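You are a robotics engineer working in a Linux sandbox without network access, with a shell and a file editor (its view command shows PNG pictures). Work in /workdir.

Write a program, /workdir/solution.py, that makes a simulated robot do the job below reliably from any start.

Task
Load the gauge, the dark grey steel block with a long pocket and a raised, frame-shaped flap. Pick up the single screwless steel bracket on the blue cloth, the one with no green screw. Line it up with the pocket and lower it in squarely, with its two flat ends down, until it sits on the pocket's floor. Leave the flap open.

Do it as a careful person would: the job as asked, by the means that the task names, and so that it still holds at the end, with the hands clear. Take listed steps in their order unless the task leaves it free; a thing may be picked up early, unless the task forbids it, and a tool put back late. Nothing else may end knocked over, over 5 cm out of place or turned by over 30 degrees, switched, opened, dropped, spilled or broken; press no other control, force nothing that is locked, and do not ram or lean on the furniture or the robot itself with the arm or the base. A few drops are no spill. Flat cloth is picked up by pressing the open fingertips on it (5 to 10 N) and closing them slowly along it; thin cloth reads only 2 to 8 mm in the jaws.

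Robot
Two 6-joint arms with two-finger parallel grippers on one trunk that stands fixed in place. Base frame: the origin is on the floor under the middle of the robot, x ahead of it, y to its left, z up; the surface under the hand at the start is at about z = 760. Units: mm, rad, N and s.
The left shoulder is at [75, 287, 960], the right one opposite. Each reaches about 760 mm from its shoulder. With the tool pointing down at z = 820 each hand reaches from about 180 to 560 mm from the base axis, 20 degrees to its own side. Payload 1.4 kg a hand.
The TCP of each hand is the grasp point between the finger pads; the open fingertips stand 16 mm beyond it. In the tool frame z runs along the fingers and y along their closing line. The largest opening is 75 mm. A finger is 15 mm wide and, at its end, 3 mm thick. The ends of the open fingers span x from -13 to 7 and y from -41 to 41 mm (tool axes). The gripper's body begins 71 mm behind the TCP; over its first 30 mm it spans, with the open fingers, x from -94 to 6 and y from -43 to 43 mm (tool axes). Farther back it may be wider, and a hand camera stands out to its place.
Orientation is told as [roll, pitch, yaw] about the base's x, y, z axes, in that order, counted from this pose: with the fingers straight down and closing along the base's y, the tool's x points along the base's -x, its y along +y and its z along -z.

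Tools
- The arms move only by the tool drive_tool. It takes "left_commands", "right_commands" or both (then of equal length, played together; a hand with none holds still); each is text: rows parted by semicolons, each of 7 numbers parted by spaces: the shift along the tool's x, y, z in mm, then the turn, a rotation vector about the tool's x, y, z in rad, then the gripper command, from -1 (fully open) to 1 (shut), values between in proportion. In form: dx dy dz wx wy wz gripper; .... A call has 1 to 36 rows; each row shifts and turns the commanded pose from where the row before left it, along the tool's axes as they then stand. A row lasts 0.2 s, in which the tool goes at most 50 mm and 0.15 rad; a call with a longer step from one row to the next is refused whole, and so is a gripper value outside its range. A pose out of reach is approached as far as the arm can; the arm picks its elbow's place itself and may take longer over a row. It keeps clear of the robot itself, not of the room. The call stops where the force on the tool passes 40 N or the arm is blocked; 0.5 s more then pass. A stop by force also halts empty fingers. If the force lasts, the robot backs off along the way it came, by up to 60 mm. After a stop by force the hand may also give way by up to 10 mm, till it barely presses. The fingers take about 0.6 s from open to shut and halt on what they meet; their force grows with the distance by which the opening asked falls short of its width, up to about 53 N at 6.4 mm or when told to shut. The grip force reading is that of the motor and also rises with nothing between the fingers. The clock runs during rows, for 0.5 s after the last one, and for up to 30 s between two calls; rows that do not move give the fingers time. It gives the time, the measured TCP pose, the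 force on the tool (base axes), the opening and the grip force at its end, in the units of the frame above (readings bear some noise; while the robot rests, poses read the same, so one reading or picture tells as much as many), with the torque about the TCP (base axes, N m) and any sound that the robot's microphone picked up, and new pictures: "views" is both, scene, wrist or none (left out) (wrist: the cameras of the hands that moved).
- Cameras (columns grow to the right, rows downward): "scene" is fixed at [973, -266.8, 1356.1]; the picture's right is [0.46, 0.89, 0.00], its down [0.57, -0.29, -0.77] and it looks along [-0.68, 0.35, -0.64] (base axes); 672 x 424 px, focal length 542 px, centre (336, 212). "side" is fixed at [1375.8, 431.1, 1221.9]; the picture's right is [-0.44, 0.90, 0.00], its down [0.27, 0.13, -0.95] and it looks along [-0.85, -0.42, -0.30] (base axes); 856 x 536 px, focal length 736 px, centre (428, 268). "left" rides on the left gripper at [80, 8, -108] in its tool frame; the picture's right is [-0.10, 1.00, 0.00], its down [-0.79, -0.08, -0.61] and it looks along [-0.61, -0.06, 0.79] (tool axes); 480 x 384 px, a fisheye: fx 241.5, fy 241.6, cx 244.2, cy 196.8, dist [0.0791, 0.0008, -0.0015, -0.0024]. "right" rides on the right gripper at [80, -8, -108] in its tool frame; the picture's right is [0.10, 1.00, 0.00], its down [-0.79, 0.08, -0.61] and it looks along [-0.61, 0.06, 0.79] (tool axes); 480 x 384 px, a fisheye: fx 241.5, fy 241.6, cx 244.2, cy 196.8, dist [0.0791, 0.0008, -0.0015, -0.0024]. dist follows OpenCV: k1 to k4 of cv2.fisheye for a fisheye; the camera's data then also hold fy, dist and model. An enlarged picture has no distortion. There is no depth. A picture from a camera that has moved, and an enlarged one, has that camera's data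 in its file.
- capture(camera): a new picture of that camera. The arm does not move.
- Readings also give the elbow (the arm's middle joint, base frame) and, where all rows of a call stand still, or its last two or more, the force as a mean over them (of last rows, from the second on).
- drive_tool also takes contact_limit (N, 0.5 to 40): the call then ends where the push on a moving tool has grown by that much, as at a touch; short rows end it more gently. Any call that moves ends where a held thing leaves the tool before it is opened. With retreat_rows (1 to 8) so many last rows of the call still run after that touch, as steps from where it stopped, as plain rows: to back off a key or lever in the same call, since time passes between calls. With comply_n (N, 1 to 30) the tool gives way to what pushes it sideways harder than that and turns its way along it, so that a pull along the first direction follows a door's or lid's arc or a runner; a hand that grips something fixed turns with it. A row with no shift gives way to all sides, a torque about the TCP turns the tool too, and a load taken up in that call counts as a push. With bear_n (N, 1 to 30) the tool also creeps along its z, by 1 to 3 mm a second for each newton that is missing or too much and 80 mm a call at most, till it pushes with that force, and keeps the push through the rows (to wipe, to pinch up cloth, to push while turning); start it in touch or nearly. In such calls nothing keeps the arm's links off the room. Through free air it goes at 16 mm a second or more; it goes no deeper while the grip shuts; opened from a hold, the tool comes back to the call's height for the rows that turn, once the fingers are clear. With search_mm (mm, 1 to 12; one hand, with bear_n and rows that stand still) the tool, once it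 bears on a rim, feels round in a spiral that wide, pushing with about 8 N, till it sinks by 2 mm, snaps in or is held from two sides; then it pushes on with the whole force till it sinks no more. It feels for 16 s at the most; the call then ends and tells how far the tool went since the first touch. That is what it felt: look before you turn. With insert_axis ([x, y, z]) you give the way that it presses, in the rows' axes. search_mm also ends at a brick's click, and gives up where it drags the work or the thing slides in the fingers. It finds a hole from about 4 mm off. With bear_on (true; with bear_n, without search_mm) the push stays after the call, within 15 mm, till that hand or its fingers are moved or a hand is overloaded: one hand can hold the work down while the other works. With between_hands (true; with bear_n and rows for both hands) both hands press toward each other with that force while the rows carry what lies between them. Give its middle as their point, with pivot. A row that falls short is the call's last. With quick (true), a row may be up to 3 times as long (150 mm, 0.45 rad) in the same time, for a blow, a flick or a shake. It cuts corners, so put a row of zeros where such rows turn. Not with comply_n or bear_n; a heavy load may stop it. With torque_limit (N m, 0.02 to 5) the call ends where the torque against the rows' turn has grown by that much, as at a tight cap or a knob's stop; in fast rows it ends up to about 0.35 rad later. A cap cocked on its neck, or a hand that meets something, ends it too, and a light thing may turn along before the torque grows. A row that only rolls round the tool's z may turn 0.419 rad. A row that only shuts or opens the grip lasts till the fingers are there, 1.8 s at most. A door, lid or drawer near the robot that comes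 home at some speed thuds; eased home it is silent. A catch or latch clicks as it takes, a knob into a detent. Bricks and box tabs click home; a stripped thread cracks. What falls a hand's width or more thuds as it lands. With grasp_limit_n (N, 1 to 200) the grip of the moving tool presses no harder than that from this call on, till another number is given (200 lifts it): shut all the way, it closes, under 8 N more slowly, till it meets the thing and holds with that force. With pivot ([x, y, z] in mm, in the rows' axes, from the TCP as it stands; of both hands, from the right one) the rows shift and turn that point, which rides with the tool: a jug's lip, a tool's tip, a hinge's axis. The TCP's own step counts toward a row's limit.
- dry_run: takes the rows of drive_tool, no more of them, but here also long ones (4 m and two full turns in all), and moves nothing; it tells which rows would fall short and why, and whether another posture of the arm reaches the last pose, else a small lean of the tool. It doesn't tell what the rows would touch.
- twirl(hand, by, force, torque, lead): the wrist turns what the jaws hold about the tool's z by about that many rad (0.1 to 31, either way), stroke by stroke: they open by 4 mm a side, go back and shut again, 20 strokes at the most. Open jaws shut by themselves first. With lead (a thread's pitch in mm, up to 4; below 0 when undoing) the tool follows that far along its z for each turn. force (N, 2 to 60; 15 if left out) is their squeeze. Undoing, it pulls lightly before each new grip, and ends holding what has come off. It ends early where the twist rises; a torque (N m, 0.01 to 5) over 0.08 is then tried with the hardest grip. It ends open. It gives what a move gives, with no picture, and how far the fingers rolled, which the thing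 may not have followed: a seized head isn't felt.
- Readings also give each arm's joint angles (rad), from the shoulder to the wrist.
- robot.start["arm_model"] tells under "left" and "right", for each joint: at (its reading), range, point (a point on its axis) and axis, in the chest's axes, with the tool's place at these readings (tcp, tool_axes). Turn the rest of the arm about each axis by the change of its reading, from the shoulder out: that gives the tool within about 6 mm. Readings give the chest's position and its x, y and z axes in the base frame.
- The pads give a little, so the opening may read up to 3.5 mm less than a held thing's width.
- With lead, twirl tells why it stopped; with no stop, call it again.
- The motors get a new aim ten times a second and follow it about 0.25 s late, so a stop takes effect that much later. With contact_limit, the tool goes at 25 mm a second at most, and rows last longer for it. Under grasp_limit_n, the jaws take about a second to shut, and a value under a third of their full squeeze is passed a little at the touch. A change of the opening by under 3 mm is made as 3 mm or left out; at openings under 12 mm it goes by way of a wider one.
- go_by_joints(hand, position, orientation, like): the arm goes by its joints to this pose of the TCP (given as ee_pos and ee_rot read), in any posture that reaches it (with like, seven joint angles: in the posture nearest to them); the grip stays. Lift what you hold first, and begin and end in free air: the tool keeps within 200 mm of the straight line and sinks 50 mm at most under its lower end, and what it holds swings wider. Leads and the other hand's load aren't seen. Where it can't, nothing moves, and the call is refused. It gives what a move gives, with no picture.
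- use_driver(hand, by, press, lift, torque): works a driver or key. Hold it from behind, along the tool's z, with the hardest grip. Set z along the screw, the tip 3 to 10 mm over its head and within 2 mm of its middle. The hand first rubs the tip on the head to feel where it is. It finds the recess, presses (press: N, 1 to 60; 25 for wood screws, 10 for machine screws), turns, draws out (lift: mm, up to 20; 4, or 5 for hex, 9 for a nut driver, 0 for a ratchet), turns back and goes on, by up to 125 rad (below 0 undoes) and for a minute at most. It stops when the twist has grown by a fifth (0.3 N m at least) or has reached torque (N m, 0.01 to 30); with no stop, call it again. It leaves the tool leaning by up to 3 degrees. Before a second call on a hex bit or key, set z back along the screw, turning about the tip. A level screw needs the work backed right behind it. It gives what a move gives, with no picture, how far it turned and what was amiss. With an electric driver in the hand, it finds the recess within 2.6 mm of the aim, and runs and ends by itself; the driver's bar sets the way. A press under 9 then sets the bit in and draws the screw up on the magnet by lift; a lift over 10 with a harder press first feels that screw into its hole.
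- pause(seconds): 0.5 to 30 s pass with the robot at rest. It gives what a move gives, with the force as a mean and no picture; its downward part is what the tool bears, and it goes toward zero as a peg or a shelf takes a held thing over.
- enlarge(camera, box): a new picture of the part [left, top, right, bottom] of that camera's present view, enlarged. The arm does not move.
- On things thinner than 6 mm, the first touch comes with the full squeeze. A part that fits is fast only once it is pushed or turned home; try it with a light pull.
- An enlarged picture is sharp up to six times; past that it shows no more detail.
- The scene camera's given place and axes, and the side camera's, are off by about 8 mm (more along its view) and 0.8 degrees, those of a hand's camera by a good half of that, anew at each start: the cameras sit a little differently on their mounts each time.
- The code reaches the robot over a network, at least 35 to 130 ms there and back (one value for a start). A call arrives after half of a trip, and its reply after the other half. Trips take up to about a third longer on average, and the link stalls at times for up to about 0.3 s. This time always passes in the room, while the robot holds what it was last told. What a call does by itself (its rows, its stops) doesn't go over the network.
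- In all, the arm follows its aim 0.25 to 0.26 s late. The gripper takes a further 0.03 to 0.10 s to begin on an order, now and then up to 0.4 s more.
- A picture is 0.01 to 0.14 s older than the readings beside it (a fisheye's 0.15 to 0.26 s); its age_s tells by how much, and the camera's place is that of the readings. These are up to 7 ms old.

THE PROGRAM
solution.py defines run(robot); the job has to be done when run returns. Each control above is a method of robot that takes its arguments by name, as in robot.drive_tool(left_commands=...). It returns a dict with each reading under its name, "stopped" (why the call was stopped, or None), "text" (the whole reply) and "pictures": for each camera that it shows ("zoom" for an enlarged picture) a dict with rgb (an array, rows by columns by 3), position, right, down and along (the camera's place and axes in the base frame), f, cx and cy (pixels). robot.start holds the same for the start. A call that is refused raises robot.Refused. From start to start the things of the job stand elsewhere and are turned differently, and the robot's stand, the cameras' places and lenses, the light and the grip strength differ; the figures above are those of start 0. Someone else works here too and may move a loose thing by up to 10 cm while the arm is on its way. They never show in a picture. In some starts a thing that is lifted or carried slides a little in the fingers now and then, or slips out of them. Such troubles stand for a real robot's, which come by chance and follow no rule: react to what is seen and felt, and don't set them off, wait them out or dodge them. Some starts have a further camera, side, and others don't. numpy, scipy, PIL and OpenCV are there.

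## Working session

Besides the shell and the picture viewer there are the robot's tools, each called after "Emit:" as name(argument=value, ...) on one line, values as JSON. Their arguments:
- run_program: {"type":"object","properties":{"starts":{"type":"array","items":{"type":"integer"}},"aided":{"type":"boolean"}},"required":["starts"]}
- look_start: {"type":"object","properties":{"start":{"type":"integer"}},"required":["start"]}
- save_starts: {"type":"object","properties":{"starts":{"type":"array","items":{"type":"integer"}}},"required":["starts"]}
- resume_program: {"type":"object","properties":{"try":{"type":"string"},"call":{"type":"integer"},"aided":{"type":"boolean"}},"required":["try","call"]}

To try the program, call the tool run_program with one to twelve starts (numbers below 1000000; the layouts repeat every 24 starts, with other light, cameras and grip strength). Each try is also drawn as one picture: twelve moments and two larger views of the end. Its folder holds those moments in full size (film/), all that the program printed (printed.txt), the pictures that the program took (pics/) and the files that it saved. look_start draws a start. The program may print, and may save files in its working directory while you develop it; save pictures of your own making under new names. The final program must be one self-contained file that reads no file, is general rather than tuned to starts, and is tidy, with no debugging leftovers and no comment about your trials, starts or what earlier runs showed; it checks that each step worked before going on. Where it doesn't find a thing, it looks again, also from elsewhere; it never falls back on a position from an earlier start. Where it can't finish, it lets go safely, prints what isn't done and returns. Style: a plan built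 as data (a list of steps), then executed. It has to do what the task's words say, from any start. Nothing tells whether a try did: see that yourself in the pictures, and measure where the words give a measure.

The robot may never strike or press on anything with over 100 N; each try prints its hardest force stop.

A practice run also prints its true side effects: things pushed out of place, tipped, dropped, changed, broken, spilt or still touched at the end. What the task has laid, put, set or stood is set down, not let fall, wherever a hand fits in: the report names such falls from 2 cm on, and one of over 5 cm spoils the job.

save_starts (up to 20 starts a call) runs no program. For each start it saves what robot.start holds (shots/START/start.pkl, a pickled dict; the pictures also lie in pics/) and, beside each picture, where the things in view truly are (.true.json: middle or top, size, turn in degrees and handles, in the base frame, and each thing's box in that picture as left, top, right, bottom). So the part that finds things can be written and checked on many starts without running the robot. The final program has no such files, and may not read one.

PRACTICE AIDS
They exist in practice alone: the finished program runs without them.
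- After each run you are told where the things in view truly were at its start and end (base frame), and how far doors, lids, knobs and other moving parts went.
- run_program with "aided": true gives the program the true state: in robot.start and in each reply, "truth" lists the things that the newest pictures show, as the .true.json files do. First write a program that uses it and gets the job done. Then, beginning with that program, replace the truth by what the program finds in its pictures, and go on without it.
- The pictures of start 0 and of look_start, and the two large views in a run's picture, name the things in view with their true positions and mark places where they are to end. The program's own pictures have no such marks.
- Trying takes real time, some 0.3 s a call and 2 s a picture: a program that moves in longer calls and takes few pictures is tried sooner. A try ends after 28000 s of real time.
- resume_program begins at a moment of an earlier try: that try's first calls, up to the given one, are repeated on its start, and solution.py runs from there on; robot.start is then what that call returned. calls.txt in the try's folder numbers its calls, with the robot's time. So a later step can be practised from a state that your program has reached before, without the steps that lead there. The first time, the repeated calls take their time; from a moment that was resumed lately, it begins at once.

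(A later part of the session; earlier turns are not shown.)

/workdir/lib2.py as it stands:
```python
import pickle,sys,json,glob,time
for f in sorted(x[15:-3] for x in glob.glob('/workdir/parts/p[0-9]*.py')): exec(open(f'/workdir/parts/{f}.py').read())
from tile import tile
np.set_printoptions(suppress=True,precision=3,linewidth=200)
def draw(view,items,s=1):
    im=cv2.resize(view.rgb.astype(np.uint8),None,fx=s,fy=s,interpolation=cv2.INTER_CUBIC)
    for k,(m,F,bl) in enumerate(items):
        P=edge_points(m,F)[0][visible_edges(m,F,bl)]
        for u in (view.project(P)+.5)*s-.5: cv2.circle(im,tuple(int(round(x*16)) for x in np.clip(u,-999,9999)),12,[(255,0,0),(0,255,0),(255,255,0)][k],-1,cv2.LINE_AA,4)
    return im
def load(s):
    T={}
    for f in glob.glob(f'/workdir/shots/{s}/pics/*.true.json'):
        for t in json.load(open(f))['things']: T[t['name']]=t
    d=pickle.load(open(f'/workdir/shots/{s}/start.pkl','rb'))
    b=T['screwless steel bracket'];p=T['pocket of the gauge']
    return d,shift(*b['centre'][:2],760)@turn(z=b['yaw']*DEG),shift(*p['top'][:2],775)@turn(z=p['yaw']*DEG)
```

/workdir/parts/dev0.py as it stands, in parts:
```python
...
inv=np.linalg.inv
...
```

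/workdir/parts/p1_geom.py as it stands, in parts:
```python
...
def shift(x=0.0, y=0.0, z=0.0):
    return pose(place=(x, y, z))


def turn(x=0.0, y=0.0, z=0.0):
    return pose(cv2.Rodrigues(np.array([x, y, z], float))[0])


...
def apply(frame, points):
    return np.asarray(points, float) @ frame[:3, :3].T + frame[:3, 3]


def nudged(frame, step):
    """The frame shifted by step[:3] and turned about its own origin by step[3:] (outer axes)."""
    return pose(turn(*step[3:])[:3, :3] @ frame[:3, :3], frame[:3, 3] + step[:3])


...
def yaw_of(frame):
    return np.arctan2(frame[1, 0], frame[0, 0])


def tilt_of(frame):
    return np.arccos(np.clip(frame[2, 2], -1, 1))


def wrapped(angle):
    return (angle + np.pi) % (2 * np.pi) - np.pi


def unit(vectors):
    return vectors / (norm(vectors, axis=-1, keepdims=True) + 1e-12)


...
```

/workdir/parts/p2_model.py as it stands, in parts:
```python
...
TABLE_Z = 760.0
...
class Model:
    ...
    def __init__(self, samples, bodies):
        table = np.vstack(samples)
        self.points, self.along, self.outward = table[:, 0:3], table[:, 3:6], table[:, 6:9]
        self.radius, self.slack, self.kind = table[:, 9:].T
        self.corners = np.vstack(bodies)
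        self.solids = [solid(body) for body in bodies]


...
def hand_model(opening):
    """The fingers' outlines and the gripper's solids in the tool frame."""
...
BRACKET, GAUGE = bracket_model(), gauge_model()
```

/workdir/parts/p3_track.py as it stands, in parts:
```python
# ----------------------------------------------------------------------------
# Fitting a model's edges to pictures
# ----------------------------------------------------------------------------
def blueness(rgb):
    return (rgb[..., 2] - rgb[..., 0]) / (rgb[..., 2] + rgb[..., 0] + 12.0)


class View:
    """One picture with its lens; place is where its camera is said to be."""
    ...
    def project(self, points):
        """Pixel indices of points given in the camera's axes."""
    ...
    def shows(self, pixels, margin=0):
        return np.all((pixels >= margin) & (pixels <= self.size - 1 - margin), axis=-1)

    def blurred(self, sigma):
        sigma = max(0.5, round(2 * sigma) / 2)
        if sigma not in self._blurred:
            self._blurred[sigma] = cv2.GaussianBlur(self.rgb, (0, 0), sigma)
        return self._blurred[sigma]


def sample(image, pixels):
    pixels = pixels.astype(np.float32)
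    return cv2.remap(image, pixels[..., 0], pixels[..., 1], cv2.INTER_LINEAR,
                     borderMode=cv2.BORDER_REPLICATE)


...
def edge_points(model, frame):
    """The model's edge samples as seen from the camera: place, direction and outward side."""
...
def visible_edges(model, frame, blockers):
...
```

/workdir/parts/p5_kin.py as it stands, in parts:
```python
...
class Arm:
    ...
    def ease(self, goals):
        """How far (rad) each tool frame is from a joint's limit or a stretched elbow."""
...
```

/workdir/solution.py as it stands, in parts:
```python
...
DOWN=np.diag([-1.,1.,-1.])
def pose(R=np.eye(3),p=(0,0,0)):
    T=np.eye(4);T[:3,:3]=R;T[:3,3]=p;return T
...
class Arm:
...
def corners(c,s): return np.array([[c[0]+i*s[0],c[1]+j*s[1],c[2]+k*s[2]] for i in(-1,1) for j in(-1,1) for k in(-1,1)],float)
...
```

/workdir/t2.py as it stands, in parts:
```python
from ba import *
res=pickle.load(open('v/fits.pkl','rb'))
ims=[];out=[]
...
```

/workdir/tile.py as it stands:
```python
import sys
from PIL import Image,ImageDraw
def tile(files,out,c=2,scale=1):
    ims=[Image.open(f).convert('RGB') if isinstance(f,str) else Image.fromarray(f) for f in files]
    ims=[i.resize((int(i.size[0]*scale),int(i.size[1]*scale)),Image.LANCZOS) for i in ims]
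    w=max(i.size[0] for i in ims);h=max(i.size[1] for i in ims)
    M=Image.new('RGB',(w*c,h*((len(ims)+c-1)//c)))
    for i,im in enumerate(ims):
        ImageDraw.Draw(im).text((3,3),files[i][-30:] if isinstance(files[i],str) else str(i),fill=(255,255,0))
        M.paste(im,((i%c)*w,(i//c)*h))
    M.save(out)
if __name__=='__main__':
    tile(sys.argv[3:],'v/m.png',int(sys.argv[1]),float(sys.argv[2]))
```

```bash
cd /workdir && sed -i 's/        self.corners = np.vstack(bodies)/        self.bodies = bodies\n        self.corners = np.vstack(bodies)/' parts/p2_model.py && cat > parts/p4_search.py <<'E'
# ----------------------------------------------------------------------------
# Searching the cloth for a shape
# ----------------------------------------------------------------------------

WORK_AREA = ((230.0, 830.0), (-480.0, 420.0))


def table_map(view, camera, xs, ys):
    """Per point of the table: 0 where the picture shows cloth, 1 where something else, 0.5 if unseen."""
    x, y = np.meshgrid(xs, ys)
    points = apply(inv(camera), np.stack([x, y, np.full_like(x, TABLE_Z)], axis=-1))
    pixels = view.project(points)
    blue = blueness(view.blurred(0.5))
    cloth = np.median(blue[blue > 0.25]) if np.any(blue > 0.25) else 0.5
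    other = np.clip((0.7 - blue / cloth) / 0.35, 0, 1).astype(np.float32)
    seen = view.shows(pixels) & (points[..., 2] > 10)
    return np.where(seen, sample(other, np.clip(pixels, -9, 9999)), 0.5).astype(np.float32)


def silhouette_kernel(model, frame, eye, cell):
    """Weights that reward other colours inside the model's shadow from eye, and cloth around it."""
    shadows = []
    for body in model.bodies:
        rays = apply(frame, body) - eye
        reach = (TABLE_Z - eye[2]) / np.minimum(rays[:, 2:], -1.0)
        shadows.append(np.clip((eye + rays * reach - frame[:3, 3])[:, :2], -190, 190) / cell)
    rim = int(round(5 / cell))
    half = int(np.abs(np.vstack(shadows)).max()) + rim + 2
    inside = np.zeros((2 * half + 1,) * 2, np.uint8)
    for shadow in shadows:
        cv2.fillConvexPoly(inside, cv2.convexHull(np.round(shadow + half).astype(np.int32)), 1)
    ring = cv2.dilate(inside, np.ones((2 * rim + 1,) * 2, np.uint8)) - inside
    return (inside / inside.sum() - ring / max(ring.sum(), 1)).astype(np.float32), half


def search(model, rest, view, camera, area, count, tile=150.0):
    """The likeliest (score, frame) pairs for the model lying on the table in the attitude rest."""
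    cell = 2.5 if model is GAUGE else 1.5
    border = int(200 / cell) + 4
    xs, ys = (np.arange(-border, (high - low) / cell + border) * cell + low for low, high in area)
    table = table_map(view, camera, xs, ys)
    side, hits = int(tile / cell), []
    for i, j in product(range(border, len(xs) - border, side), range(border, len(ys) - border, side)):
        i_end, j_end = min(i + side, len(xs) - border), min(j + side, len(ys) - border)
        nearby = table[j - 20:j_end + 20, i - 20:i_end + 20]
        if (nearby > 0.6).sum() < 20 or (nearby < 0.4).sum() < 20:
            continue
        middle = shift(xs[(i + i_end) // 2], ys[(j + j_end) // 2], TABLE_Z)
        for yaw in np.arange(0, 360, 6) * DEG:
            kernel, half = silhouette_kernel(model, middle @ turn(z=yaw) @ rest, camera[:3, 3], cell)
            patch = table[j - half:j_end + half, i - half:i_end + half]
            _, score, _, (u, v) = cv2.minMaxLoc(cv2.matchTemplate(patch, kernel, cv2.TM_CCORR))
            hits.append((score, xs[i + u], ys[j + v], yaw))
    best = []
    for score, x, y, yaw in sorted(hits, reverse=True):
        if score < 0.3 or len(best) == count:
            break
        if all(np.hypot(x - x1, y - y1) > 25 or abs(wrapped(yaw - yaw1)) > 0.5 for _, x1, y1, yaw1 in best):
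            best.append((score, x, y, yaw))
    return [(score, shift(x, y, TABLE_Z) @ turn(z=yaw) @ rest) for score, x, y, yaw in best]


E
cat > t6.py <<'E'
from lib2 import *
for s in range(40):
    d,B,G=load(s);o=f'{s}'
    t=time.time()
    for cam in('scene','side'):
        v=View(d['pictures'][cam])
        for m,O,rest in((GAUGE,G,shift(z=15)),(BRACKET,B,np.eye(4))):
            c=search(m,rest,v,v.place,WORK_AREA,4)
            per=1 if m is GAUGE else 2
            ok=[norm(gap(O,F)[:3])<(35 if cam=='scene' else 70) and abs(wrapped(per*(yaw_of(F)-yaw_of(O))))/per<.2 for _,F in c]
            k=ok.index(True) if any(ok) else -1
            o+=' | %d %.2f/%.2f %2.0f'%(k,c[k][0] if c else 0,max([x[0] for x,g in zip(c,ok) if not g],default=0),norm(gap(O,c[k][1])[:3]) if c else 0)
    print(o,'%.1fs'%(time.time()-t))
E
python3 t6.py
```

```text
0 | 0 0.70/0.49  3 | 0 0.75/0.38  6 | 0 0.71/0.58 12 | 0 0.73/0.38  9 7.1s
1 | 0 0.81/0.61  6 | 0 0.62/0.35 23 | 0 0.57/0.53  7 | 0 0.53/0.40  6 7.1s
2 | 0 0.79/0.77 12 | 0 0.72/0.42 10 | 0 0.62/0.61 12 | 0 0.60/0.51 10 7.1s
3 | 1 0.80/0.83  9 | 0 0.68/0.48  6 | 0 0.65/0.65  7 | 0 0.65/0.36  9 5.1s
4 | 0 0.86/0.85 12 | 0 0.71/0.55  6 | 0 0.63/0.48  5 | 0 0.60/0.46  4 5.0s
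5 | 0 0.68/0.68 18 | 0 0.68/0.37  8 | 0 0.59/0.48 13 | 0 0.69/0.37 10 4.4s
6 | 1 0.58/0.82  9 | 0 0.74/0.36  9 | 0 0.62/0.54 21 | 0 0.58/0.32 20 4.2s
7 | 0 0.74/0.43 17 | 0 0.69/0.35 14 | 0 0.68/0.39  2 | 0 0.60/0.34  5 3.7s
8 | 0 0.69/0.66  8 | 0 0.65/0.37  7 | 1 0.53/0.71 13 | 0 0.46/0.34 13 4.1s
9 | 1 0.79/0.84 20 | 0 0.77/0.00 10 | 0 0.62/0.59  9 | 0 0.55/0.42 12 5.9s
10 | 0 0.70/0.59 11 | 0 0.72/0.47 11 | 0 0.71/0.54 24 | 0 0.61/0.52 16 6.9s
11 | 0 0.69/0.53 19 | 0 0.69/0.37 16 | 0 0.64/0.55 12 | 0 0.64/0.37 13 7.1s
12 | 0 0.77/0.49 20 | 0 0.68/0.36 21 | 1 0.72/0.77 13 | 0 0.57/0.38 22 5.5s
13 | -1 0.47/0.69 449 | 0 0.72/0.46 31 | 0 0.58/0.54  9 | 0 0.61/0.32  5 3.9s
14 | 0 0.70/0.50  5 | 0 0.69/0.38  6 | 0 0.61/0.46 15 | 0 0.54/0.34 16 5.8s
15 | 0 0.81/0.55 25 | 0 0.72/0.38 21 | 0 0.60/0.44 23 | 0 0.71/0.36 14 4.2s
16 | 1 0.72/0.72 17 | 0 0.74/0.41 15 | 0 0.55/0.47  6 | 0 0.71/0.40  6 4.0s
17 | 1 0.61/0.73 10 | 0 0.67/0.37 10 | 0 0.52/0.45 10 | 0 0.54/0.37 10 5.7s
18 | 0 0.79/0.56 10 | 0 0.68/0.40 12 | 0 0.76/0.68 12 | 0 0.61/0.52 10 5.4s
19 | 1 0.65/0.77 19 | 0 0.69/0.39 20 | 0 0.44/0.38 19 | 0 0.64/0.44  6 4.4s
20 | 0 0.71/0.53 20 | 0 0.70/0.32 16 | 0 0.60/0.54  6 | 0 0.52/0.48  8 6.3s
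21 | 0 0.75/0.51 26 | 0 0.68/0.36 18 | 1 0.58/0.60 11 | 2 0.44/0.44  3 7.3s
22 | 0 0.76/0.48  9 | 0 0.67/0.38  8 | 0 0.80/0.58 11 | 0 0.63/0.34 13 4.1s
23 | 1 0.74/0.75 21 | 0 0.69/0.48 18 | 0 0.53/0.44 20 | 0 0.62/0.45 20 6.2s
24 | 0 0.77/0.58  8 | 0 0.76/0.39  6 | 0 0.43/0.37 11 | 0 0.67/0.41  2 7.0s
25 | 0 0.81/0.61 10 | 0 0.75/0.39 10 | 0 0.63/0.59  6 | 0 0.55/0.32  1 6.8s
26 | 0 0.78/0.73 18 | 0 0.65/0.33 18 | 0 0.77/0.59 11 | 0 0.59/0.44  7 6.0s
27 | 0 0.63/0.63 19 | 0 0.70/0.42 15 | 0 0.52/0.50 13 | 0 0.55/0.48 14 5.7s
28 | 0 0.89/0.74 18 | 0 0.73/0.00 18 | 0 0.74/0.51  8 | 0 0.63/0.49  2 4.8s
29 | 0 0.77/0.69 10 | 0 0.70/0.37  7 | 0 0.54/0.54 13 | 0 0.50/0.43  5 4.3s
30 | 1 0.60/0.75 32 | 0 0.63/0.34 30 | 0 0.55/0.50 14 | 0 0.59/0.33 13 5.2s
31 | 0 0.75/0.55  7 | 0 0.69/0.32  4 | 0 0.62/0.38 12 | 0 0.61/0.41 10 3.5s
32 | 1 0.67/0.72 13 | 0 0.66/0.34 14 | 0 0.39/0.38  3 | -1 0.33/0.37 156 4.8s
33 | 0 0.76/0.73  7 | 2 0.42/0.45  8 | 0 0.64/0.52 17 | 0 0.70/0.46  9 5.7s
34 | 0 0.68/0.49 14 | 0 0.67/0.32 14 | 0 0.59/0.45 22 | 0 0.56/0.38 20 5.7s
35 | 0 0.77/0.57 13 | 0 0.69/0.37 13 | 0 0.56/0.48 11 | 0 0.53/0.44  7 7.0s
36 | 0 0.82/0.60 16 | 0 0.72/0.35 13 | 1 0.66/0.74 11 | 0 0.53/0.47 13 5.6s
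37 | 0 0.77/0.69  7 | 0 0.70/0.37  7 | 0 0.63/0.54  2 | 0 0.63/0.32  7 4.3s
38 | 0 0.67/0.46  3 | 0 0.72/0.39  6 | 0 0.65/0.55  6 | 0 0.65/0.36  3 6.5s
39 | 0 0.72/0.70  7 | 0 0.67/0.48  6 | 0 0.48/0.39 11 | 0 0.65/0.38 10 4.6s
```

```bash
cd /workdir && cat > parts/p6_hand.py <<'E'
# ----------------------------------------------------------------------------
# Cameras and hands
# ----------------------------------------------------------------------------

class Setback(Exception):
    """A step did not work; the job looks again and plans anew."""


def enlarged(robot, camera, whole, points, margin):
    """A close view of the points (camera axes) with a margin in mm, or None if out of sight."""
    pixels = whole.project(points)
    pad = margin * whole.lens["f"] / norm(points.mean(axis=0))
    border = 0 if whole.lens.get("dist") is None else np.array([50, 15])
    low = np.maximum(pixels.min(axis=0) - pad, border).astype(int)
    high = np.minimum(pixels.max(axis=0) + pad, whole.size - border).astype(int)
    if min(high - low) < 16:
        return None
    return View(robot.enlarge(camera=camera, box=[*low.tolist(), *high.tolist()])["pictures"]["zoom"])


def scattered_fit(model, guess, view, spread, blockers=(), trust=(15.0, 0.1)):
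    """The best fit from guesses scattered across the line of sight."""
    sight = unit(guess[:3, 3])
    across = unit(np.cross(sight, [0, 1, 0]))
    best = Fit(guess)
    for a, b in sorted(product((-1, 0, 1), repeat=2), key=norm):
        start = shift(*spread * (a * across + b * np.cross(sight, across))) @ guess
        fit = fit_model(model, start, view, (6, 5, 4, 3, 2, 1.5, 1), blockers, trust=trust)
        best = max(best, fit, key=lambda each: each.share)
        if best.share > 0.75:
            break
    return best


def either_way_round(fit, views, blockers=(), **options):
    """The bracket's fit, or the same turned by half a turn if its side tab agrees better."""
    fits = [fit_model(BRACKET, fit.frame @ turn(z=yaw), views, (1.5, 1, 0.7), blockers, **options)
            for yaw in (0, np.pi)]
    return max(fits, key=lambda each: each.share)


class Hand:
    """One arm with its gripper and camera.

    The motors' readings miss the true pose by a bias that changes with the posture; every
    sighting of a thing on the table renews it, so poses near that thing are exact.
    """

    def __init__(self, robot, side):
        self.robot, self.side, self.reply = robot, side, robot.start
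        self.arm = Arm(robot.start, side)
        self.aim = self.read()
        self.opening = FULL_OPENING
        self.bias = np.zeros(6)
        self.whole = View(robot.start["pictures"].get(side) or robot.capture(camera=side)["pictures"][side])
        self.mount = inv(self.read()) @ self.whole.place
        self.calibrated = False
        self.load = None        # the held bracket's frame in the tool frame

    def value(self, name):
        return self.reply[f"{self.side}_{name}"]

    def read(self):
        attitude = Rotation.from_euler("xyz", self.value("ee_rot")).as_matrix()
        return pose(attitude, self.value("ee_pos")) @ DOWN

    def tool(self):
        return nudged(self.read(), self.bias)

    def camera(self):
        return self.tool() @ self.mount

    def drive(self, aims, speed=25.0, rest=0, **options):
        """Sends the commanded pose through the aims at speed (mm a row); tells why it stopped."""
        grip = 1 - 2 * self.opening / FULL_OPENING
        rows, ends, start = [], [], self.aim
        for aim in list(aims) + [aims[-1] if len(aims) else start] * rest:
            step = gap(start, aim)
            count = max(1, int(np.ceil(max(norm(step[:3]), 200 * norm(step[3:])) / speed)))
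            for _ in range(count):
                rows.append([*(step.reshape(2, 3) / count @ start[:3, :3]).ravel(), grip])
                start = nudged(start, step / count)
                ends.append(start)
        for first in range(0, len(rows), 36):
            text = "; ".join(" ".join(f"{x:.6f}" for x in row) for row in rows[first:first + 36])
            self.reply = self.robot.drive_tool(**{f"{self.side}_commands": text}, **options)
            self.aim = ends[min(first + 36, len(rows)) - 1]
            lag = gap(self.aim, self.read())
            if self.reply["stopped"] or norm(lag[:3]) > 35 or norm(lag[3:]) > 0.2:
                self.aim = self.read()
                return self.reply["stopped"] or "it fell short"
        return None

    def move(self, goals, speed=25.0, rest=1):
        """Goes through the true poses; being stopped on the way is a setback."""
        reason = self.drive([nudged(goal, -self.bias) for goal in goals], speed, rest)
        if reason:
            raise Setback(f"the {self.side} hand stopped: {reason}")

    def settle(self, goal, within=1.0):
        """Works off what the soft joints leave between the hand and a true pose."""
        for _ in range(8):
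            miss = gap(self.tool(), goal)
            if norm(miss[:3]) < within and norm(miss[3:]) < within * 0.012:
                return
            self.drive([nudged(self.aim, 0.8 * miss)], 8.0, rest=1)

    def set_opening(self, opening, **options):
        self.opening = opening
        self.drive([], rest=3, **options)

    def blockers(self, with_load=True):
        back = inv(self.mount)
        result = [(hand_model(round(self.value("gripper_width"))).solids, back)]
        if with_load and self.load is not None:
            result.append((BRACKET.solids, back @ self.load))
        return result

    def close_view(self, frame, points, margin):
        view = enlarged(self.robot, self.side, self.whole, apply(frame, points), margin)
        return [] if view is None else [view]

    def calibrate(self):
        """Finds where the camera sits on its mount from the outlines of the open fingers."""
        fingers, guess = hand_model(FULL_OPENING), inv(self.mount)
        views = []
        for side in (-1, 1):
            views += self.close_view(guess, box((-20, 6), (side * 37, side * 48), (-20, 16)), 8)
        fit = scattered_fit(fingers, guess, views, 5.0, trust=(4.0, 0.006))
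        self.calibrated = fit.share > 0.5
        if self.calibrated:
            self.mount = inv(fit.frame)
        return self.calibrated

    def anchor(self, seen, rest):
        """Renews the bias from a thing that lies on the table as rest; gives that thing's frame."""
        ground = self.mount @ seen @ inv(rest)
        sensed = self.read() @ ground
        axis = np.cross(sensed[:3, 2], [0, 0, 1])
        self.bias = np.r_[0, 0, 0, unit(axis) * tilt_of(sensed)]
        self.bias[2] = TABLE_Z - (self.tool() @ ground)[2, 3]
        return self.tool() @ ground @ rest

    def sight(self, model, expected, rest, margin=25.0):
        """The model's fit in this hand's camera if it is within margin of where it is expected."""
        camera, blockers = self.camera(), self.blockers()
        guess = inv(camera) @ expected
        views = self.close_view(guess, model.corners[model.corners[:, 2] < 50], margin)
        if not views:
            return None
        fit = fit_model(model, guess, views, (5, 4, 3, 2, 1.5, 1), blockers)
        if fit.share < 0.75:
            area = [(middle - 2 * margin, middle + 2 * margin) for middle in expected[:2, 3]]
            for _, frame in search(model, rest, views[0], camera, area, 2) + [(0, expected)]:
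                other = scattered_fit(model, inv(camera) @ frame, views, 5.0, blockers)
                fit = max(fit, other, key=lambda each: each.share)
                if fit.share > 0.75:
                    break
        if model is BRACKET:
            fit = either_way_round(fit, views, blockers)
        fit = fit_model(model, fit.frame, views, (1, 0.7, 0.5), blockers)
        return fit if fit.share > 0.5 and fit.count > 80 else None


E
cat > parts/dev1.py <<'E'
# ---- development hooks
import pickle,time,os,traceback
np.set_printoptions(suppress=True,precision=2,linewidth=200)
LOGF=open('log.txt','w')
def log(*a): print(*a,file=LOGF,flush=True)
def six(T): return np.r_[T[:3,3],Rotation.from_matrix(T[:3,:3]).as_euler('xyz')/DEG]
def deg6(s): return np.r_[s[:3],s[3:]/DEG]
class Spy:
    def __init__(s,robot): s.r=robot;s.start=robot.start;s.n=0;s.truth={};s.note(robot.start);s.f=open('replies.txt','w')
    def note(s,r):
        for t in r.get('truth') or []: s.truth[t['name'].split()[0]]=t
    def __getattr__(s,k):
        def f(**kw):
            s.n+=1;r=getattr(s.r,k)(**kw);s.note(r)
            for p in r.get('pictures',{}).values(): p['n']=s.n
            print('##',s.n,k,{a:str(b)[:80] for a,b in kw.items()},'\n',r['text'],file=s.f,flush=True)
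            return r
        return f
    def B(s): b=s.truth['screwless'];return shift(*b['centre'][:2],760)@turn(z=b['yaw']*DEG)
    def G(s): p=s.truth['pocket'];return shift(*p['top'][:2],775)@turn(z=p['yaw']*DEG)
FITS={}
_fit=fit_model
def fit_model(model,guess,views,reaches,blockers=(),*a,**k):
    f=_fit(model,guess,views,reaches,blockers,*a,**k)
    P=edge_points(model,f.frame)[0][visible_edges(model,f.frame,blockers)]
    for v in views: FITS.setdefault(v.lens.get('n',0),{})['B' if model is BRACKET else 'G' if model is GAUGE else 'F']=(v.project(P),f.share,f.frame,[b[1] for b in blockers])
    return f
def dump(): pickle.dump(FITS,open('fits.pkl','wb'))
E
cat > ov.py <<'E'
import sys,pickle,glob,cv2,numpy as np
from PIL import Image
from tile import tile
d=sys.argv[1];F=pickle.load(open(d+'/fits.pkl','rb'));s=float(sys.argv[2]);ims=[]
ns=[int(x) for x in sys.argv[3:]] or sorted(F)
if len(ns)==2 and ns[1]<0: ns=[n for n in range(ns[0],-ns[1]+1) if glob.glob(d+'/pics/%03d_*.png'%n)]
for n in ns:
    fs=glob.glob(d+'/pics/%03d_*.png'%n)
    if not fs: continue
    im=np.array(Image.open(fs[0]).convert('RGB'));k=s*480/im.shape[1]
    im=cv2.resize(im,None,fx=k,fy=k,interpolation=cv2.INTER_CUBIC if k>1 else cv2.INTER_AREA);t=str(n)
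    for nm,x in F.get(n,{}).items():
        for u in (x[0]+.5)*k-.5: cv2.circle(im,tuple(int(round(a*16)) for a in np.clip(u,-999,9999)),8,dict(B=(255,0,0),G=(0,255,0),F=(255,255,0))[nm],-1,cv2.LINE_AA,4)
        t+=' %s%.2f'%(nm,x[1])
    cv2.putText(im,t,(25,14),0,.5,(255,255,0));ims.append(im)
tile(ims,'v/m.png',min(len(ims),int(1950/(480*s))))
E
cat > parts/x1.py <<'E'
def grip(kind,lean,side=0,depth=8):
    R=turn(x=side*DEG)@turn(z=0 if kind=='A' else np.pi/2)@DOWN@turn(y=-lean*DEG)
    tips=apply(R,[[6,0,16],[-5.5,0,16]])
    if kind=='L': return shift(*(-tips.mean(0)[:2]),6-tips[:,2].min())@R
    return shift(0,0,19.8)@R@shift(z=depth-16)
def run(robot):
    robot=Spy(robot)
    try: go(robot)
    finally: dump()
def go(robot):
    h=Hand(robot,'left');o=Hand(robot,'right');o.move([shift(280,-380,1000)@DOWN])
    log('cal',h.calibrate(),six(h.mount))
    B=robot.B()
    for kind,lean,side,force in (('A',10,0,200),('A',10,15,200),('A',25,28,200),('A',25,28,15),('L',40,0,200),('A',10,40,200)):
        opts=[B@turn(z=f*np.pi)@grip(kind,lean,side) for f in(0,1)]
        f=int(np.argmax(h.arm.ease(np.array(opts))))
        g=shift(-14 if kind=='A' else 0)@turn(z=f*np.pi)@grip(kind,lean,side)
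        h.opening=30 if kind=='A' else 75
        h.move([shift(z=60)@B@g],rest=2)
        for up in(22,0):
            fit=h.sight(BRACKET,B,np.eye(4));B1=h.anchor(fit.frame,np.eye(4))
            if abs(wrapped(yaw_of(B1)-yaw_of(B)))>2: log('FLIP')
            B=B1;log(robot.n,kind,lean,side,'sight',round(fit.share,2),six(B),'bias',deg6(h.bias),'true',robot.truth['screwless']['centre'],robot.truth['screwless']['yaw'])
            h.move([shift(z=up+3)@B@g],8);h.settle(shift(z=up)@B@g)
        def inhand(tag,guess):
            v=h.close_view(inv(h.mount)@guess,BRACKET.corners,8)
            f=scattered_fit(BRACKET,inv(h.mount)@guess,v,4,h.blockers(False),trust=(5,.5))
            f=fit_model(BRACKET,f.frame,v,(1,.7,.5),h.blockers(False))
            L=h.mount@f.frame
            log(robot.n,tag,round(f.share,2),f.count,six(g@L),'w',h.value('gripper_width'),h.value('grip_force'),'F',h.value('force'),robot.truth['screwless']['tilt'],robot.truth['screwless']['foot_top_z'],'sd',deg6(np.sqrt(np.diag(f.spread))))
            return L
        L=inhand('open',inv(g))
        h.set_opening(0,grasp_limit_n=force);L=inhand('shut',L)
        h.move([shift(z=25)@B@g],8);L=inhand('up',L)
        robot.pause(seconds=20);L=inhand('wait',L)
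        T=B@inv(L);h.move([shift(z=12)@T],8);h.settle(shift(z=1)@T)
        if side==0:
            for i in range(8):
                h.drive([shift(z=-2)@h.aim],rest=2);log(' press',deg6(gap(T,h.tool())),deg6(gap(h.aim,h.read()))[2],h.value('force'))
            L=inhand('pressed',L)
            h.drive([shift(z=14)@h.aim],rest=2)
        h.set_opening(30 if kind=='A' else 75)
        h.move([shift(z=60)@T],10)
E
cat parts/p[1-6]*.py parts/dev1.py parts/x1.py > solution.py
```

```text
(no output)
```

Emit:
run_program(starts=[16], aided=true)

```text
start 16: the program crashed; ended at 81 s after 54 calls; force stops 0; side effects: none; picture: runs/007_start16/film.png
truly, at the start (base frame, mm): screwless steel bracket middle [385.0, 135.0, 770.0], turned 17.0 degrees; pocket of the gauge top [398.0, -188.0, 769.0], turned -1.0 degrees; flap of the gauge middle [399.0, -154.0, 821.0], turned to 100.0 degrees (shut 0.0, open 100.0); steel pocket gauge middle [398.0, -192.0, 772.0], turned -1.0 degrees; brown liner paper middle [420.0, 350.0, 760.0], its own corners [[556.0, 189.0, 760.0], [533.0, 529.0, 760.0], [283.0, 511.0, 760.0], [307.0, 172.0, 760.0]], 100% lying open
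truly, at the end (base frame, mm): screwless steel bracket middle [378.0, 141.0, 770.0], turned 15.0 degrees; pocket of the gauge top [398.0, -188.0, 769.0], turned -1.0 degrees; brown liner paper middle [420.0, 350.0, 760.0], its own corners [[556.0, 189.0, 760.0], [533.0, 529.0, 760.0], [283.0, 511.0, 760.0], [307.0, 172.0, 760.0]], 100% lying open; flap of the gauge middle [399.0, -154.0, 821.0], turned to 100.0 degrees (shut 0.0, open 100.0); steel pocket gauge middle [398.0, -192.0, 772.0], turned -1.0 degrees; cream rag middle [540.0, -593.0, 777.0], its own corners [[533.0, -616.0, 761.0], [449.0, -606.0, 779.0], [533.0, -463.0, 761.0], [624.0, -603.0, 761.0]], 35% lying open
truly, parts that move: flap of the gauge turns from 0 (shut) to 100 (open) degrees: 100 at the start, 100 to 100 on the way, 100 at the end
Traceback (most recent call last):
  File "solution.py", line 738, in run
    try: go(robot)
         ~~^^^^^^^
  File "solution.py", line 764, in go
    h.move([shift(z=25)@B@g],8);L=inhand('up',L)
    ~~~~~~^^^^^^^^^^^^^^^^^^^^^
  File "solution.py", line 636, in move
    raise Setback(f"the {self.side} hand stopped: {reason}")
<run_path>.Setback: the left hand stopped: stopped in row 5 (left hand): the held thing left the tool; the commanded pose is now the measured one
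```

```bash
cd /workdir && cat runs/007_start16/log.txt; python3 ov.py runs/007_start16 .8
```

```text
cal False [  79.47    8.92 -107.77  -37.77    0.01   95.61]
5 A 10 0 sight 0.9 [384.55 143.73 760.     0.     0.    16.52] bias [ 0.    0.    1.66 -1.78 -3.43  0.  ] true [385.0, 135.0, 770.0] 17.0
10 A 10 0 sight 0.92 [384.82 144.7  760.     0.     0.    16.64] bias [ 0.    0.    0.71 -1.78 -3.49  0.  ] true [385.0, 135.0, 770.0] 17.0
15 open 0.95 328 [-0.51 -0.03  0.16  0.07 -0.    0.02] w 30.0 0.0 F [0.1, 0.3, 0.3] 0 [760.0, 780.0] sd [0.04 0.04 0.22 0.1  0.11 0.08]
17 shut 0.75 173 [-0.95  3.1   0.29  0.2   0.05 -0.27] w 10.2 58.1 F [-0.5, -0.7, 0.7] 0 [760.0, 781.0] sd [0.1  0.14 0.32 0.26 0.24 0.13]
19 up 0.79 184 [-1.19  3.05  0.09 -0.15  0.82 -0.07] w 10.2 57.8 F [1.8, -0.2, -2.2] 2 [778.0, 802.0] sd [0.09 0.11 0.33 0.21 0.22 0.14]
21 wait 0.78 181 [-1.24  3.08  0.15 -0.11  0.83  0.03] w 10.2 57.8 F [1.8, -0.2, -2.2] 2 [779.0, 803.0] sd [0.1  0.12 0.32 0.22 0.24 0.14]
 press [-0.17  0.67 -0.3   0.1   0.12  0.09] 2.265153249671016 [2.7, -0.8, 2.4]
 press [-0.17  0.57 -0.3   0.1   0.12  0.09] 4.265153249671016 [2.2, -1.7, 2.5]
 press [-0.17  0.57 -0.3   0.1   0.12  0.09] 6.265153249671016 [1.7, -1.0, 3.8]
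 press [-0.27  0.37 -0.4   0.1   0.12  0.09] 8.165153249671107 [0.9, -0.9, 5.0]
 press [-0.27  0.27 -0.4   0.1   0.12  0.09] 10.165153249671107 [2.3, 0.0, 5.4]
 press [-0.17  0.67 -0.4   0.1   0.12  0.09] 12.165153249671107 [1.1, -1.4, 7.4]
 press [-0.27  0.37 -0.5   0.1   0.12  0.09] 14.065153249671084 [0.5, -0.7, 9.2]
 press [-0.37  0.27 -0.5  -0.01  0.08  0.07] 16.065153249671084 [1.0, -0.1, 9.7]
39 pressed 0.76 176 [-1.25  3.    0.24 -0.33  0.8   0.04] w 10.2 58.8 F [1.0, -0.1, 9.7] 0 [760.0, 780.0] sd [0.09 0.11 0.32 0.2  0.22 0.13]
44 A 10 15 sight 0.89 [384.83 145.8  760.     0.     0.    16.43] bias [ 0.    0.   -4.09 -2.23 -3.34  0.  ] true [385.0, 136.0, 770.0] 17.0
47 A 10 15 sight 0.89 [384.83 145.69 760.     0.     0.    16.31] bias [ 0.    0.   -3.95 -2.19 -3.39  0.  ] true [385.0, 136.0, 770.0] 17.0
51 open 0.95 332 [ 0.05  0.02 -0.48  0.11  0.17  0.05] w 30.4 0.0 F [-1.5, 0.2, 1.5] 0 [760.0, 780.0] sd [0.04 0.04 0.22 0.11 0.12 0.09]
53 shut 0.82 180 [ 1.03  2.73  1.26 -0.36 -0.28 -0.25] w 9.9 57.7 F [0.7, -0.9, 0.9] 0 [760.0, 781.0] sd [0.1  0.2  0.35 0.37 0.27 0.15]
```

View /workdir/v/m.png

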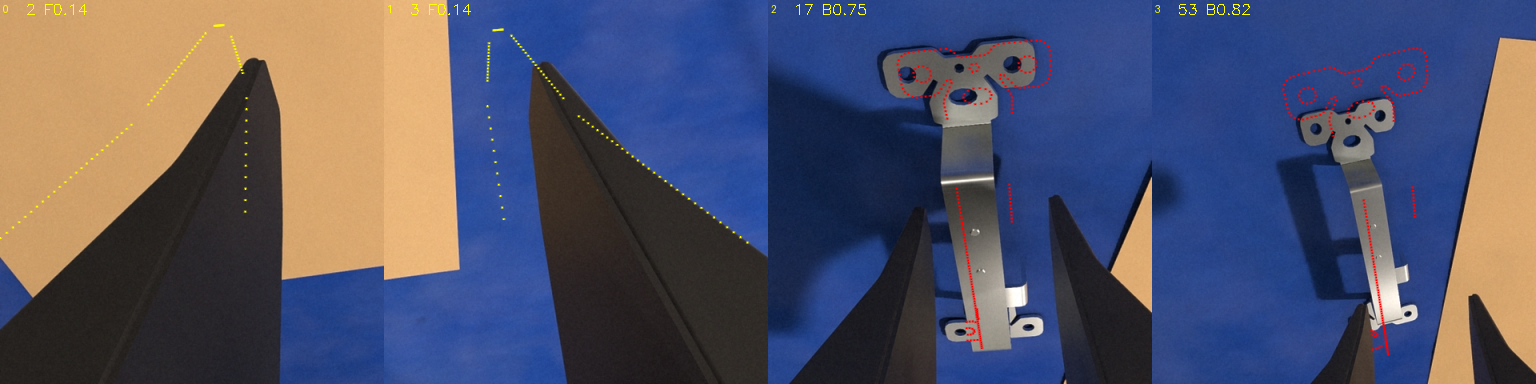

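```bash
cd /workdir && python3 - <<'E'
import re
s=open('parts/p6_hand.py').read()
s=s.replace('def scattered_fit(model, guess, view, spread, blockers=(), trust=(15.0, 0.1)):','def scattered_fit(model, guess, views, spread, blockers=(), **options):')
s=s.replace('start, view, (6, 5, 4, 3, 2, 1.5, 1), blockers, trust=trust)','start, views, (6, 5, 4, 3, 2, 1.5, 1), blockers, **options)')
s=s.replace('5.0, trust=(4.0, 0.006))','5.0, on_cloth=False, trust=(4.0, 0.006))')
open('parts/p6_hand.py','w').write(s)
s=open('parts/dev1.py').read()
s=s.replace("p['n']=s.n","p['n']=s.n;PICS[s.n]=p").replace("class Spy","PICS={}\nclass Spy").replace("pickle.dump(FITS,","pickle.dump((FITS,PICS),")
open('parts/dev1.py','w').write(s)
s=open('ov.py').read()
s=s.replace("F=pickle.load","F,P=pickle.load").replace("if glob.glob(d+'/pics/%03d_*.png'%n)]","if n in P]").replace("    fs=glob.glob(d+'/pics/%03d_*.png'%n)\n    if not fs: continue\n","    if n not in P: continue\n").replace("np.array(Image.open(fs[0]).convert('RGB'))","P[n]['rgb']")
open('ov.py','w').write(s)
s=open('parts/x1.py').read()
s=s.replace("        h.move([shift(z=25)@B@g],8);L=inhand('up',L)\n","""        try: h.move([shift(z=25)@B@g],8)
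        except Setback as e:
            log(e);h.move([shift(z=60)@B@g]);continue
        L=inhand('up',L)
""").replace("('A',10,0,200),('A',10,15,200),('A',25,28,200),('A',25,28,15),('L',40,0,200),('A',10,40,200)","('A',10,0,200),('L',40,0,200),('L',10,0,200),('A',10,15,200),('A',10,15,15),('A',25,28,200),('A',25,28,15)")
open('parts/x1.py','w').write(s)
E
cat parts/p[1-6]*.py parts/dev1.py parts/x1.py > solution.py
```

```text
(no output)
```

Emit:
run_program(starts=[16,15], aided=true)

```text
start 16: the program crashed; ended at 338 s after 190 calls; force stops 0; side effects: reject tipped; reject is still touched; picture: runs/008_start16/film.png
truly, at the start (base frame, mm): screwless steel bracket middle [385.0, 135.0, 770.0], turned 17.0 degrees; pocket of the gauge top [398.0, -188.0, 769.0], turned -1.0 degrees; flap of the gauge middle [399.0, -154.0, 821.0], turned to 100.0 degrees (shut 0.0, open 100.0); steel pocket gauge middle [398.0, -192.0, 772.0], turned -1.0 degrees; brown liner paper middle [420.0, 350.0, 760.0], its own corners [[556.0, 189.0, 760.0], [533.0, 529.0, 760.0], [283.0, 511.0, 760.0], [307.0, 172.0, 760.0]], 100% lying open
truly, at the end (base frame, mm): screwless steel bracket middle [379.0, 140.0, 783.0], turned 14.0 degrees; pocket of the gauge top [398.0, -188.0, 769.0], turned -1.0 degrees; brown liner paper middle [420.0, 350.0, 760.0], its own corners [[556.0, 189.0, 760.0], [533.0, 529.0, 760.0], [283.0, 511.0, 760.0], [307.0, 172.0, 760.0]], 100% lying open; flap of the gauge middle [399.0, -154.0, 821.0], turned to 100.0 degrees (shut 0.0, open 100.0); steel pocket gauge middle [398.0, -192.0, 772.0], turned -1.0 degrees; cream rag middle [540.0, -593.0, 777.0], its own corners [[533.0, -616.0, 761.0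], [449.0, -606.0, 779.0], [533.0, -463.0, 761.0], [624.0, -603.0, 761.0]], 35% lying open
truly, parts that move: flap of the gauge turns from 0 (shut) to 100 (open) degrees: 100 at the start, 100 to 100 on the way, 100 at the end
Traceback (most recent call last):
  File "solution.py", line 739, in run
    try: go(robot)
         ~~^^^^^^^
  File "solution.py", line 770, in go
    T=B@inv(L);h.move([shift(z=12)@T],8);h.settle(shift(z=1)@T)
               ~~~~~~^^^^^^^^^^^^^^^^^^^
  File "solution.py", line 636, in move
    raise Setback(f"the {self.side} hand stopped: {reason}")
<run_path>.Setback: the left hand stopped: it fell short

start 15: the program crashed; ended at 311 s after 169 calls; force stops 0; side effects: reject tipped; reject is still touched; picture: runs/008_start15/film.png
truly, at the start (base frame, mm): screwless steel bracket middle [430.0, 90.0, 770.0], turned 19.0 degrees; pocket of the gauge top [396.0, -121.0, 769.0], turned -122.0 degrees; flap of the gauge middle [425.0, -139.0, 821.0], turned to 100.0 degrees (shut 0.0, open 100.0); steel pocket gauge middle [393.0, -119.0, 772.0], turned -122.0 degrees; brown liner paper middle [420.0, 400.0, 760.0], its own corners [[557.0, 239.0, 760.0], [533.0, 578.0, 760.0], [283.0, 561.0, 760.0], [307.0, 222.0, 760.0]], 100% lying open
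truly, at the end (base frame, mm): screwless steel bracket middle [424.0, 103.0, 785.0], turned 17.0 degrees; pocket of the gauge top [396.0, -121.0, 769.0], turned -122.0 degrees; steel pocket gauge middle [393.0, -119.0, 772.0], turned -122.0 degrees; flap of the gauge middle [425.0, -139.0, 821.0], turned to 100.0 degrees (shut 0.0, open 100.0); brown liner paper middle [420.0, 400.0, 760.0], its own corners [[557.0, 239.0, 760.0], [533.0, 578.0, 760.0], [283.0, 561.0, 760.0], [307.0, 222.0, 760.0]], 100% lying open; cream rag middle [540.0, -543.0, 777.0], its own corners [[533.0, -566.0, 761.0], [449.0, -557.0, 779.0], [533.0, -414.0, 761.0], [624.0, -553.0, 761.0]], 35% lying open
truly, parts that move: flap of the gauge turns from 0 (shut) to 100 (open) degrees: 100 at the start, 100 to 100 on the way, 100 at the end
Traceback (most recent call last):
  File "solution.py", line 739, in run
    try: go(robot)
         ~~^^^^^^^
  File "solution.py", line 770, in go
    T=B@inv(L);h.move([shift(z=12)@T],8);h.settle(shift(z=1)@T)
               ~~~~~~^^^^^^^^^^^^^^^^^^^
  File "solution.py", line 636, in move
    raise Setback(f"the {self.side} hand stopped: {reason}")
<run_path>.Setback: the left hand stopped: it fell short
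```

```bash
cd /workdir && for s in 16 15; do grep -v ' press\| open' runs/008_start$s/log.txt | sed 's/ F \[[^]]*\]//; s/ sd.*//; s/  */ /g' | awk '!(/sight/ && (++n%2))' | cut -c1-150; done
```

```text
cal True [ 78.71 5.9 -106.94 -37.61 -0.03 95.6 ]
13 A 10 0 sight 0.92 [385.73 141.18 760. 0. 0. 16.62] bias [ 0. 0. 1.55 -1.68 -3.66 0. ] true [385.0, 135.0, 770.0] 17.0
18 shut 1.0 163 [ 0.4 -0.07 -0.44 -0.22 0.03 -0.18] w 10.2 57.7 0 [760.0, 781.0]
20 up 0.98 162 [ 0.5 -0.04 -0.5 -0.22 -0.1 0.03] w 10.2 58.3 1 [778.0, 800.0]
22 wait 0.98 163 [ 0.49 -0.02 -0.49 -0.19 -0.09 0.06] w 10.2 58.3 0 [779.0, 801.0]
52 L 40 0 sight 0.58 [385.77 140.79 760. -0. 0. 16.88] bias [ 0. 0. 7.74 1.44 -3.45 0. ] true [385.0, 136.0, 770.0] 17.0
59 shut 0.38 145 [-0.02 -1.83 0.05 -1.37 0.1 -0.13] w 66.3 57.8 0 [760.0, 781.0]
61 up 0.47 177 [-0.26 -2.9 -0.19 -3.59 0.31 -1.21] w 66.3 58.2 1 [778.0, 801.0]
63 wait 0.47 176 [-0.3 -2.82 -0.19 -3.56 0.32 -1.24] w 66.3 58.2 1 [780.0, 802.0]
86 L 10 0 sight 0.96 [389.43 136.91 760. 0. 0. 18.16] bias [ 0. 0. 1.26 -1.86 -3.72 0. ] true [389.0, 132.0, 770.0] 18.0
94 shut 0.98 320 [-0.02 -0.11 0.66 -0.03 0.11 0.01] w 66.3 57.6 0 [760.0, 781.0]
96 up 0.8 260 [-0.02 -0.14 1.13 -3.81 0.17 0.11] w 66.3 57.6 1 [779.0, 801.0]
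98 wait 0.75 243 [-0.01 -0.15 1.05 -3.68 0.15 0.13] w 66.3 57.6 1 [780.0, 802.0]
127 A 10 15 sight 0.93 [384.53 136.93 760. 0. 0. 20.24] bias [ 0. 0. -2.89 -2.21 -3.64 0. ] true [383.0, 129.0, 770.0] 20.0
133 shut 0.98 160 [ 1.2 -0.59 1.43 -0.47 -0.28 -0.36] w 10.2 58.1 0 [760.0, 781.0]
135 up 0.97 162 [ 1.07 -1.72 1.43 -3.92 0.05 -0.18] w 9.9 58.2 3 [779.0, 802.0]
137 wait 0.98 165 [ 1.07 -1.92 1.54 -4.55 -0.02 -0.06] w 9.9 58.2 4 [780.0, 804.0]
154 A 10 15 sight 0.94 [384.9 138.3 760. 0. 0. 20.05] bias [ 0. 0. -2.87 -2.17 -3.62 0. ] true [384.0, 130.0, 770.0] 20.0
159 shut 0.99 174 [-0.77 -0.14 0.35 -0.07 0.25 -0.22] w 10.6 16.3 0 [760.0, 781.0]
161 up 0.99 175 [-0.74 -0.08 0.31 -0.08 0.24 -0.19] w 10.6 15.4 1 [778.0, 800.0]
163 wait 0.99 176 [-0.75 -0.15 0.35 -0.3 0.22 -0.09] w 10.6 15.4 1 [780.0, 801.0]
180 A 25 28 sight 0.95 [386.99 139.82 760. 0. 0. 20.06] bias [ 0. 0. -5.09 -2.55 -3.25 0. ] true [383.0, 131.0, 770.0] 20.0
185 shut 0.19 36 [-3.25 -5.45 -4.18 -9.37 0.39 -0.11] w 0.3 55.5 59 [760.0, 803.0]
187 up 0.12 22 [ -1.54 -7.72 -3.04 -14.56 6.2 1.75] w 0.7 55.4 61 [773.0, 815.0]
189 wait 0.19 26 [ -6.1 -16.5 -0.34 -55.89 10.18 -1.63] w 0.7 55.4 61 [774.0, 816.0]
cal True [ 80.29 12.43 -102.86 -37.84 -0.05 95.64]
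11 A 10 0 sight 0.92 [430.01 87.66 760. 0. -0. 17.44] bias [ 0. 0. -0.27 -0.59 -0.08 0. ] true [430.0, 90.0, 770.0] 19.0
16 shut 0.93 170 [ 1.06 -0.19 0.21 -0.57 -0.15 -0.2 ] w 10.4 54.0 0 [760.0, 781.0]
18 up 0.94 171 [ 1.1 -0.15 0.2 -0.53 -0.23 -0.17] w 10.4 54.2 1 [776.0, 798.0]
20 wait 0.95 172 [ 1.1 -0.14 0.2 -0.53 -0.23 -0.14] w 10.4 54.2 1 [778.0, 800.0]
44 L 40 0 sight 0.55 [432.87 89.88 760. -0. -0. 18.26] bias [ 0. 0. 2.46 1.66 1.28 -0. ] true [431.0, 90.0, 770.0] 19.0
49 shut 0.48 185 [ 0.2 -0.29 0.31 -3.8 -0.17 0.49] w 66.4 53.7 0 [760.0, 781.0]
51 up 0.39 152 [-0.05 0.18 0.46 0.88 0.15 -1.48] w 66.4 53.6 1 [775.0, 798.0]
53 wait 0.36 140 [-0. 0.37 0.45 0.76 0.2 -1.51] w 66.4 53.6 1 [777.0, 799.0]
74 L 10 0 sight 0.92 [434.9 82.58 760. 0. -0. 19.28] bias [ 0. 0. -0.57 -0.82 0.1 0. ] true [434.0, 86.0, 770.0] 21.0
79 shut 0.98 332 [ 0.04 0.05 -1.04 0.08 -0.13 -0.05] w 66.4 54.0 0 [760.0, 781.0]
81 up 0.99 338 [ 0.05 0.06 -1.03 0.12 -0.1 -0.06] w 66.4 53.9 1 [774.0, 797.0]
83 wait 0.99 337 [ 0.06 0.07 -1.03 0.13 -0.08 -0.07] w 66.4 53.9 1 [776.0, 798.0]
109 A 10 15 sight 0.88 [432.51 83.92 760. 0. 0. 19. ] bias [ 0. 0. -1.92 -0.79 -0.49 0. ] true [434.0, 86.0, 770.0] 21.0
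115 shut 0.98 178 [ 0.19 0.38 -0.95 -0.03 0.01 0.09] w 10.0 54.0 0 [760.0, 781.0]
117 up 0.99 180 [ 0.28 0.37 -1.13 -0.06 -0.02 0.05] w 10.0 54.0 1 [773.0, 795.0]
119 wait 0.99 180 [ 0.23 0.2 -1.05 -0.53 -0. -0. ] w 10.0 54.0 1 [775.0, 797.0]
134 A 10 15 sight 0.9 [433.61 85.63 760. 0. 0. 19.25] bias [ 0. 0. -2.13 -0.7 -0.63 0. ] true [434.0, 86.0, 770.0] 21.0
139 shut 0.98 183 [ 0.89 -0.31 0.8 -0.55 -0.21 0.01] w 10.6 13.7 0 [760.0, 781.0]
141 up 0.99 184 [ 0.94 -0.29 0.74 -0.5 -0.25 -0. ] w 10.6 14.1 1 [775.0, 797.0]
143 wait 0.99 184 [ 0.93 -0.37 0.73 -0.73 -0.23 -0.05] w 10.6 14.1 1 [778.0, 799.0]
156 A 25 28 sight 0.91 [434.01 84.46 760. 0. 0. 19.19] bias [ 0. 0. -3.98 -0.99 -0.88 0. ] true [435.0, 87.0, 770.0] 21.0
164 shut 0.13 22 [ 0.09 -6.78 -5.51 -17.41 1.28 0.37] w 0.4 54.3 60 [760.0, 799.0]
166 up 0.22 40 [ 1.37 -11.74 -3.45 -51.2 5.3 3.09] w 0.4 54.1 60 [770.0, 809.0]
168 wait 0.58 79 [ 0.06 -16.19 8.28 -61.93 -0.13 -0.01] w 0.4 54.1 61 [772.0, 811.0]
```

```bash
cd /workdir && python3 ov.py runs/008_start15 1.0 20 44 53 83
```

```text
(no output)
```

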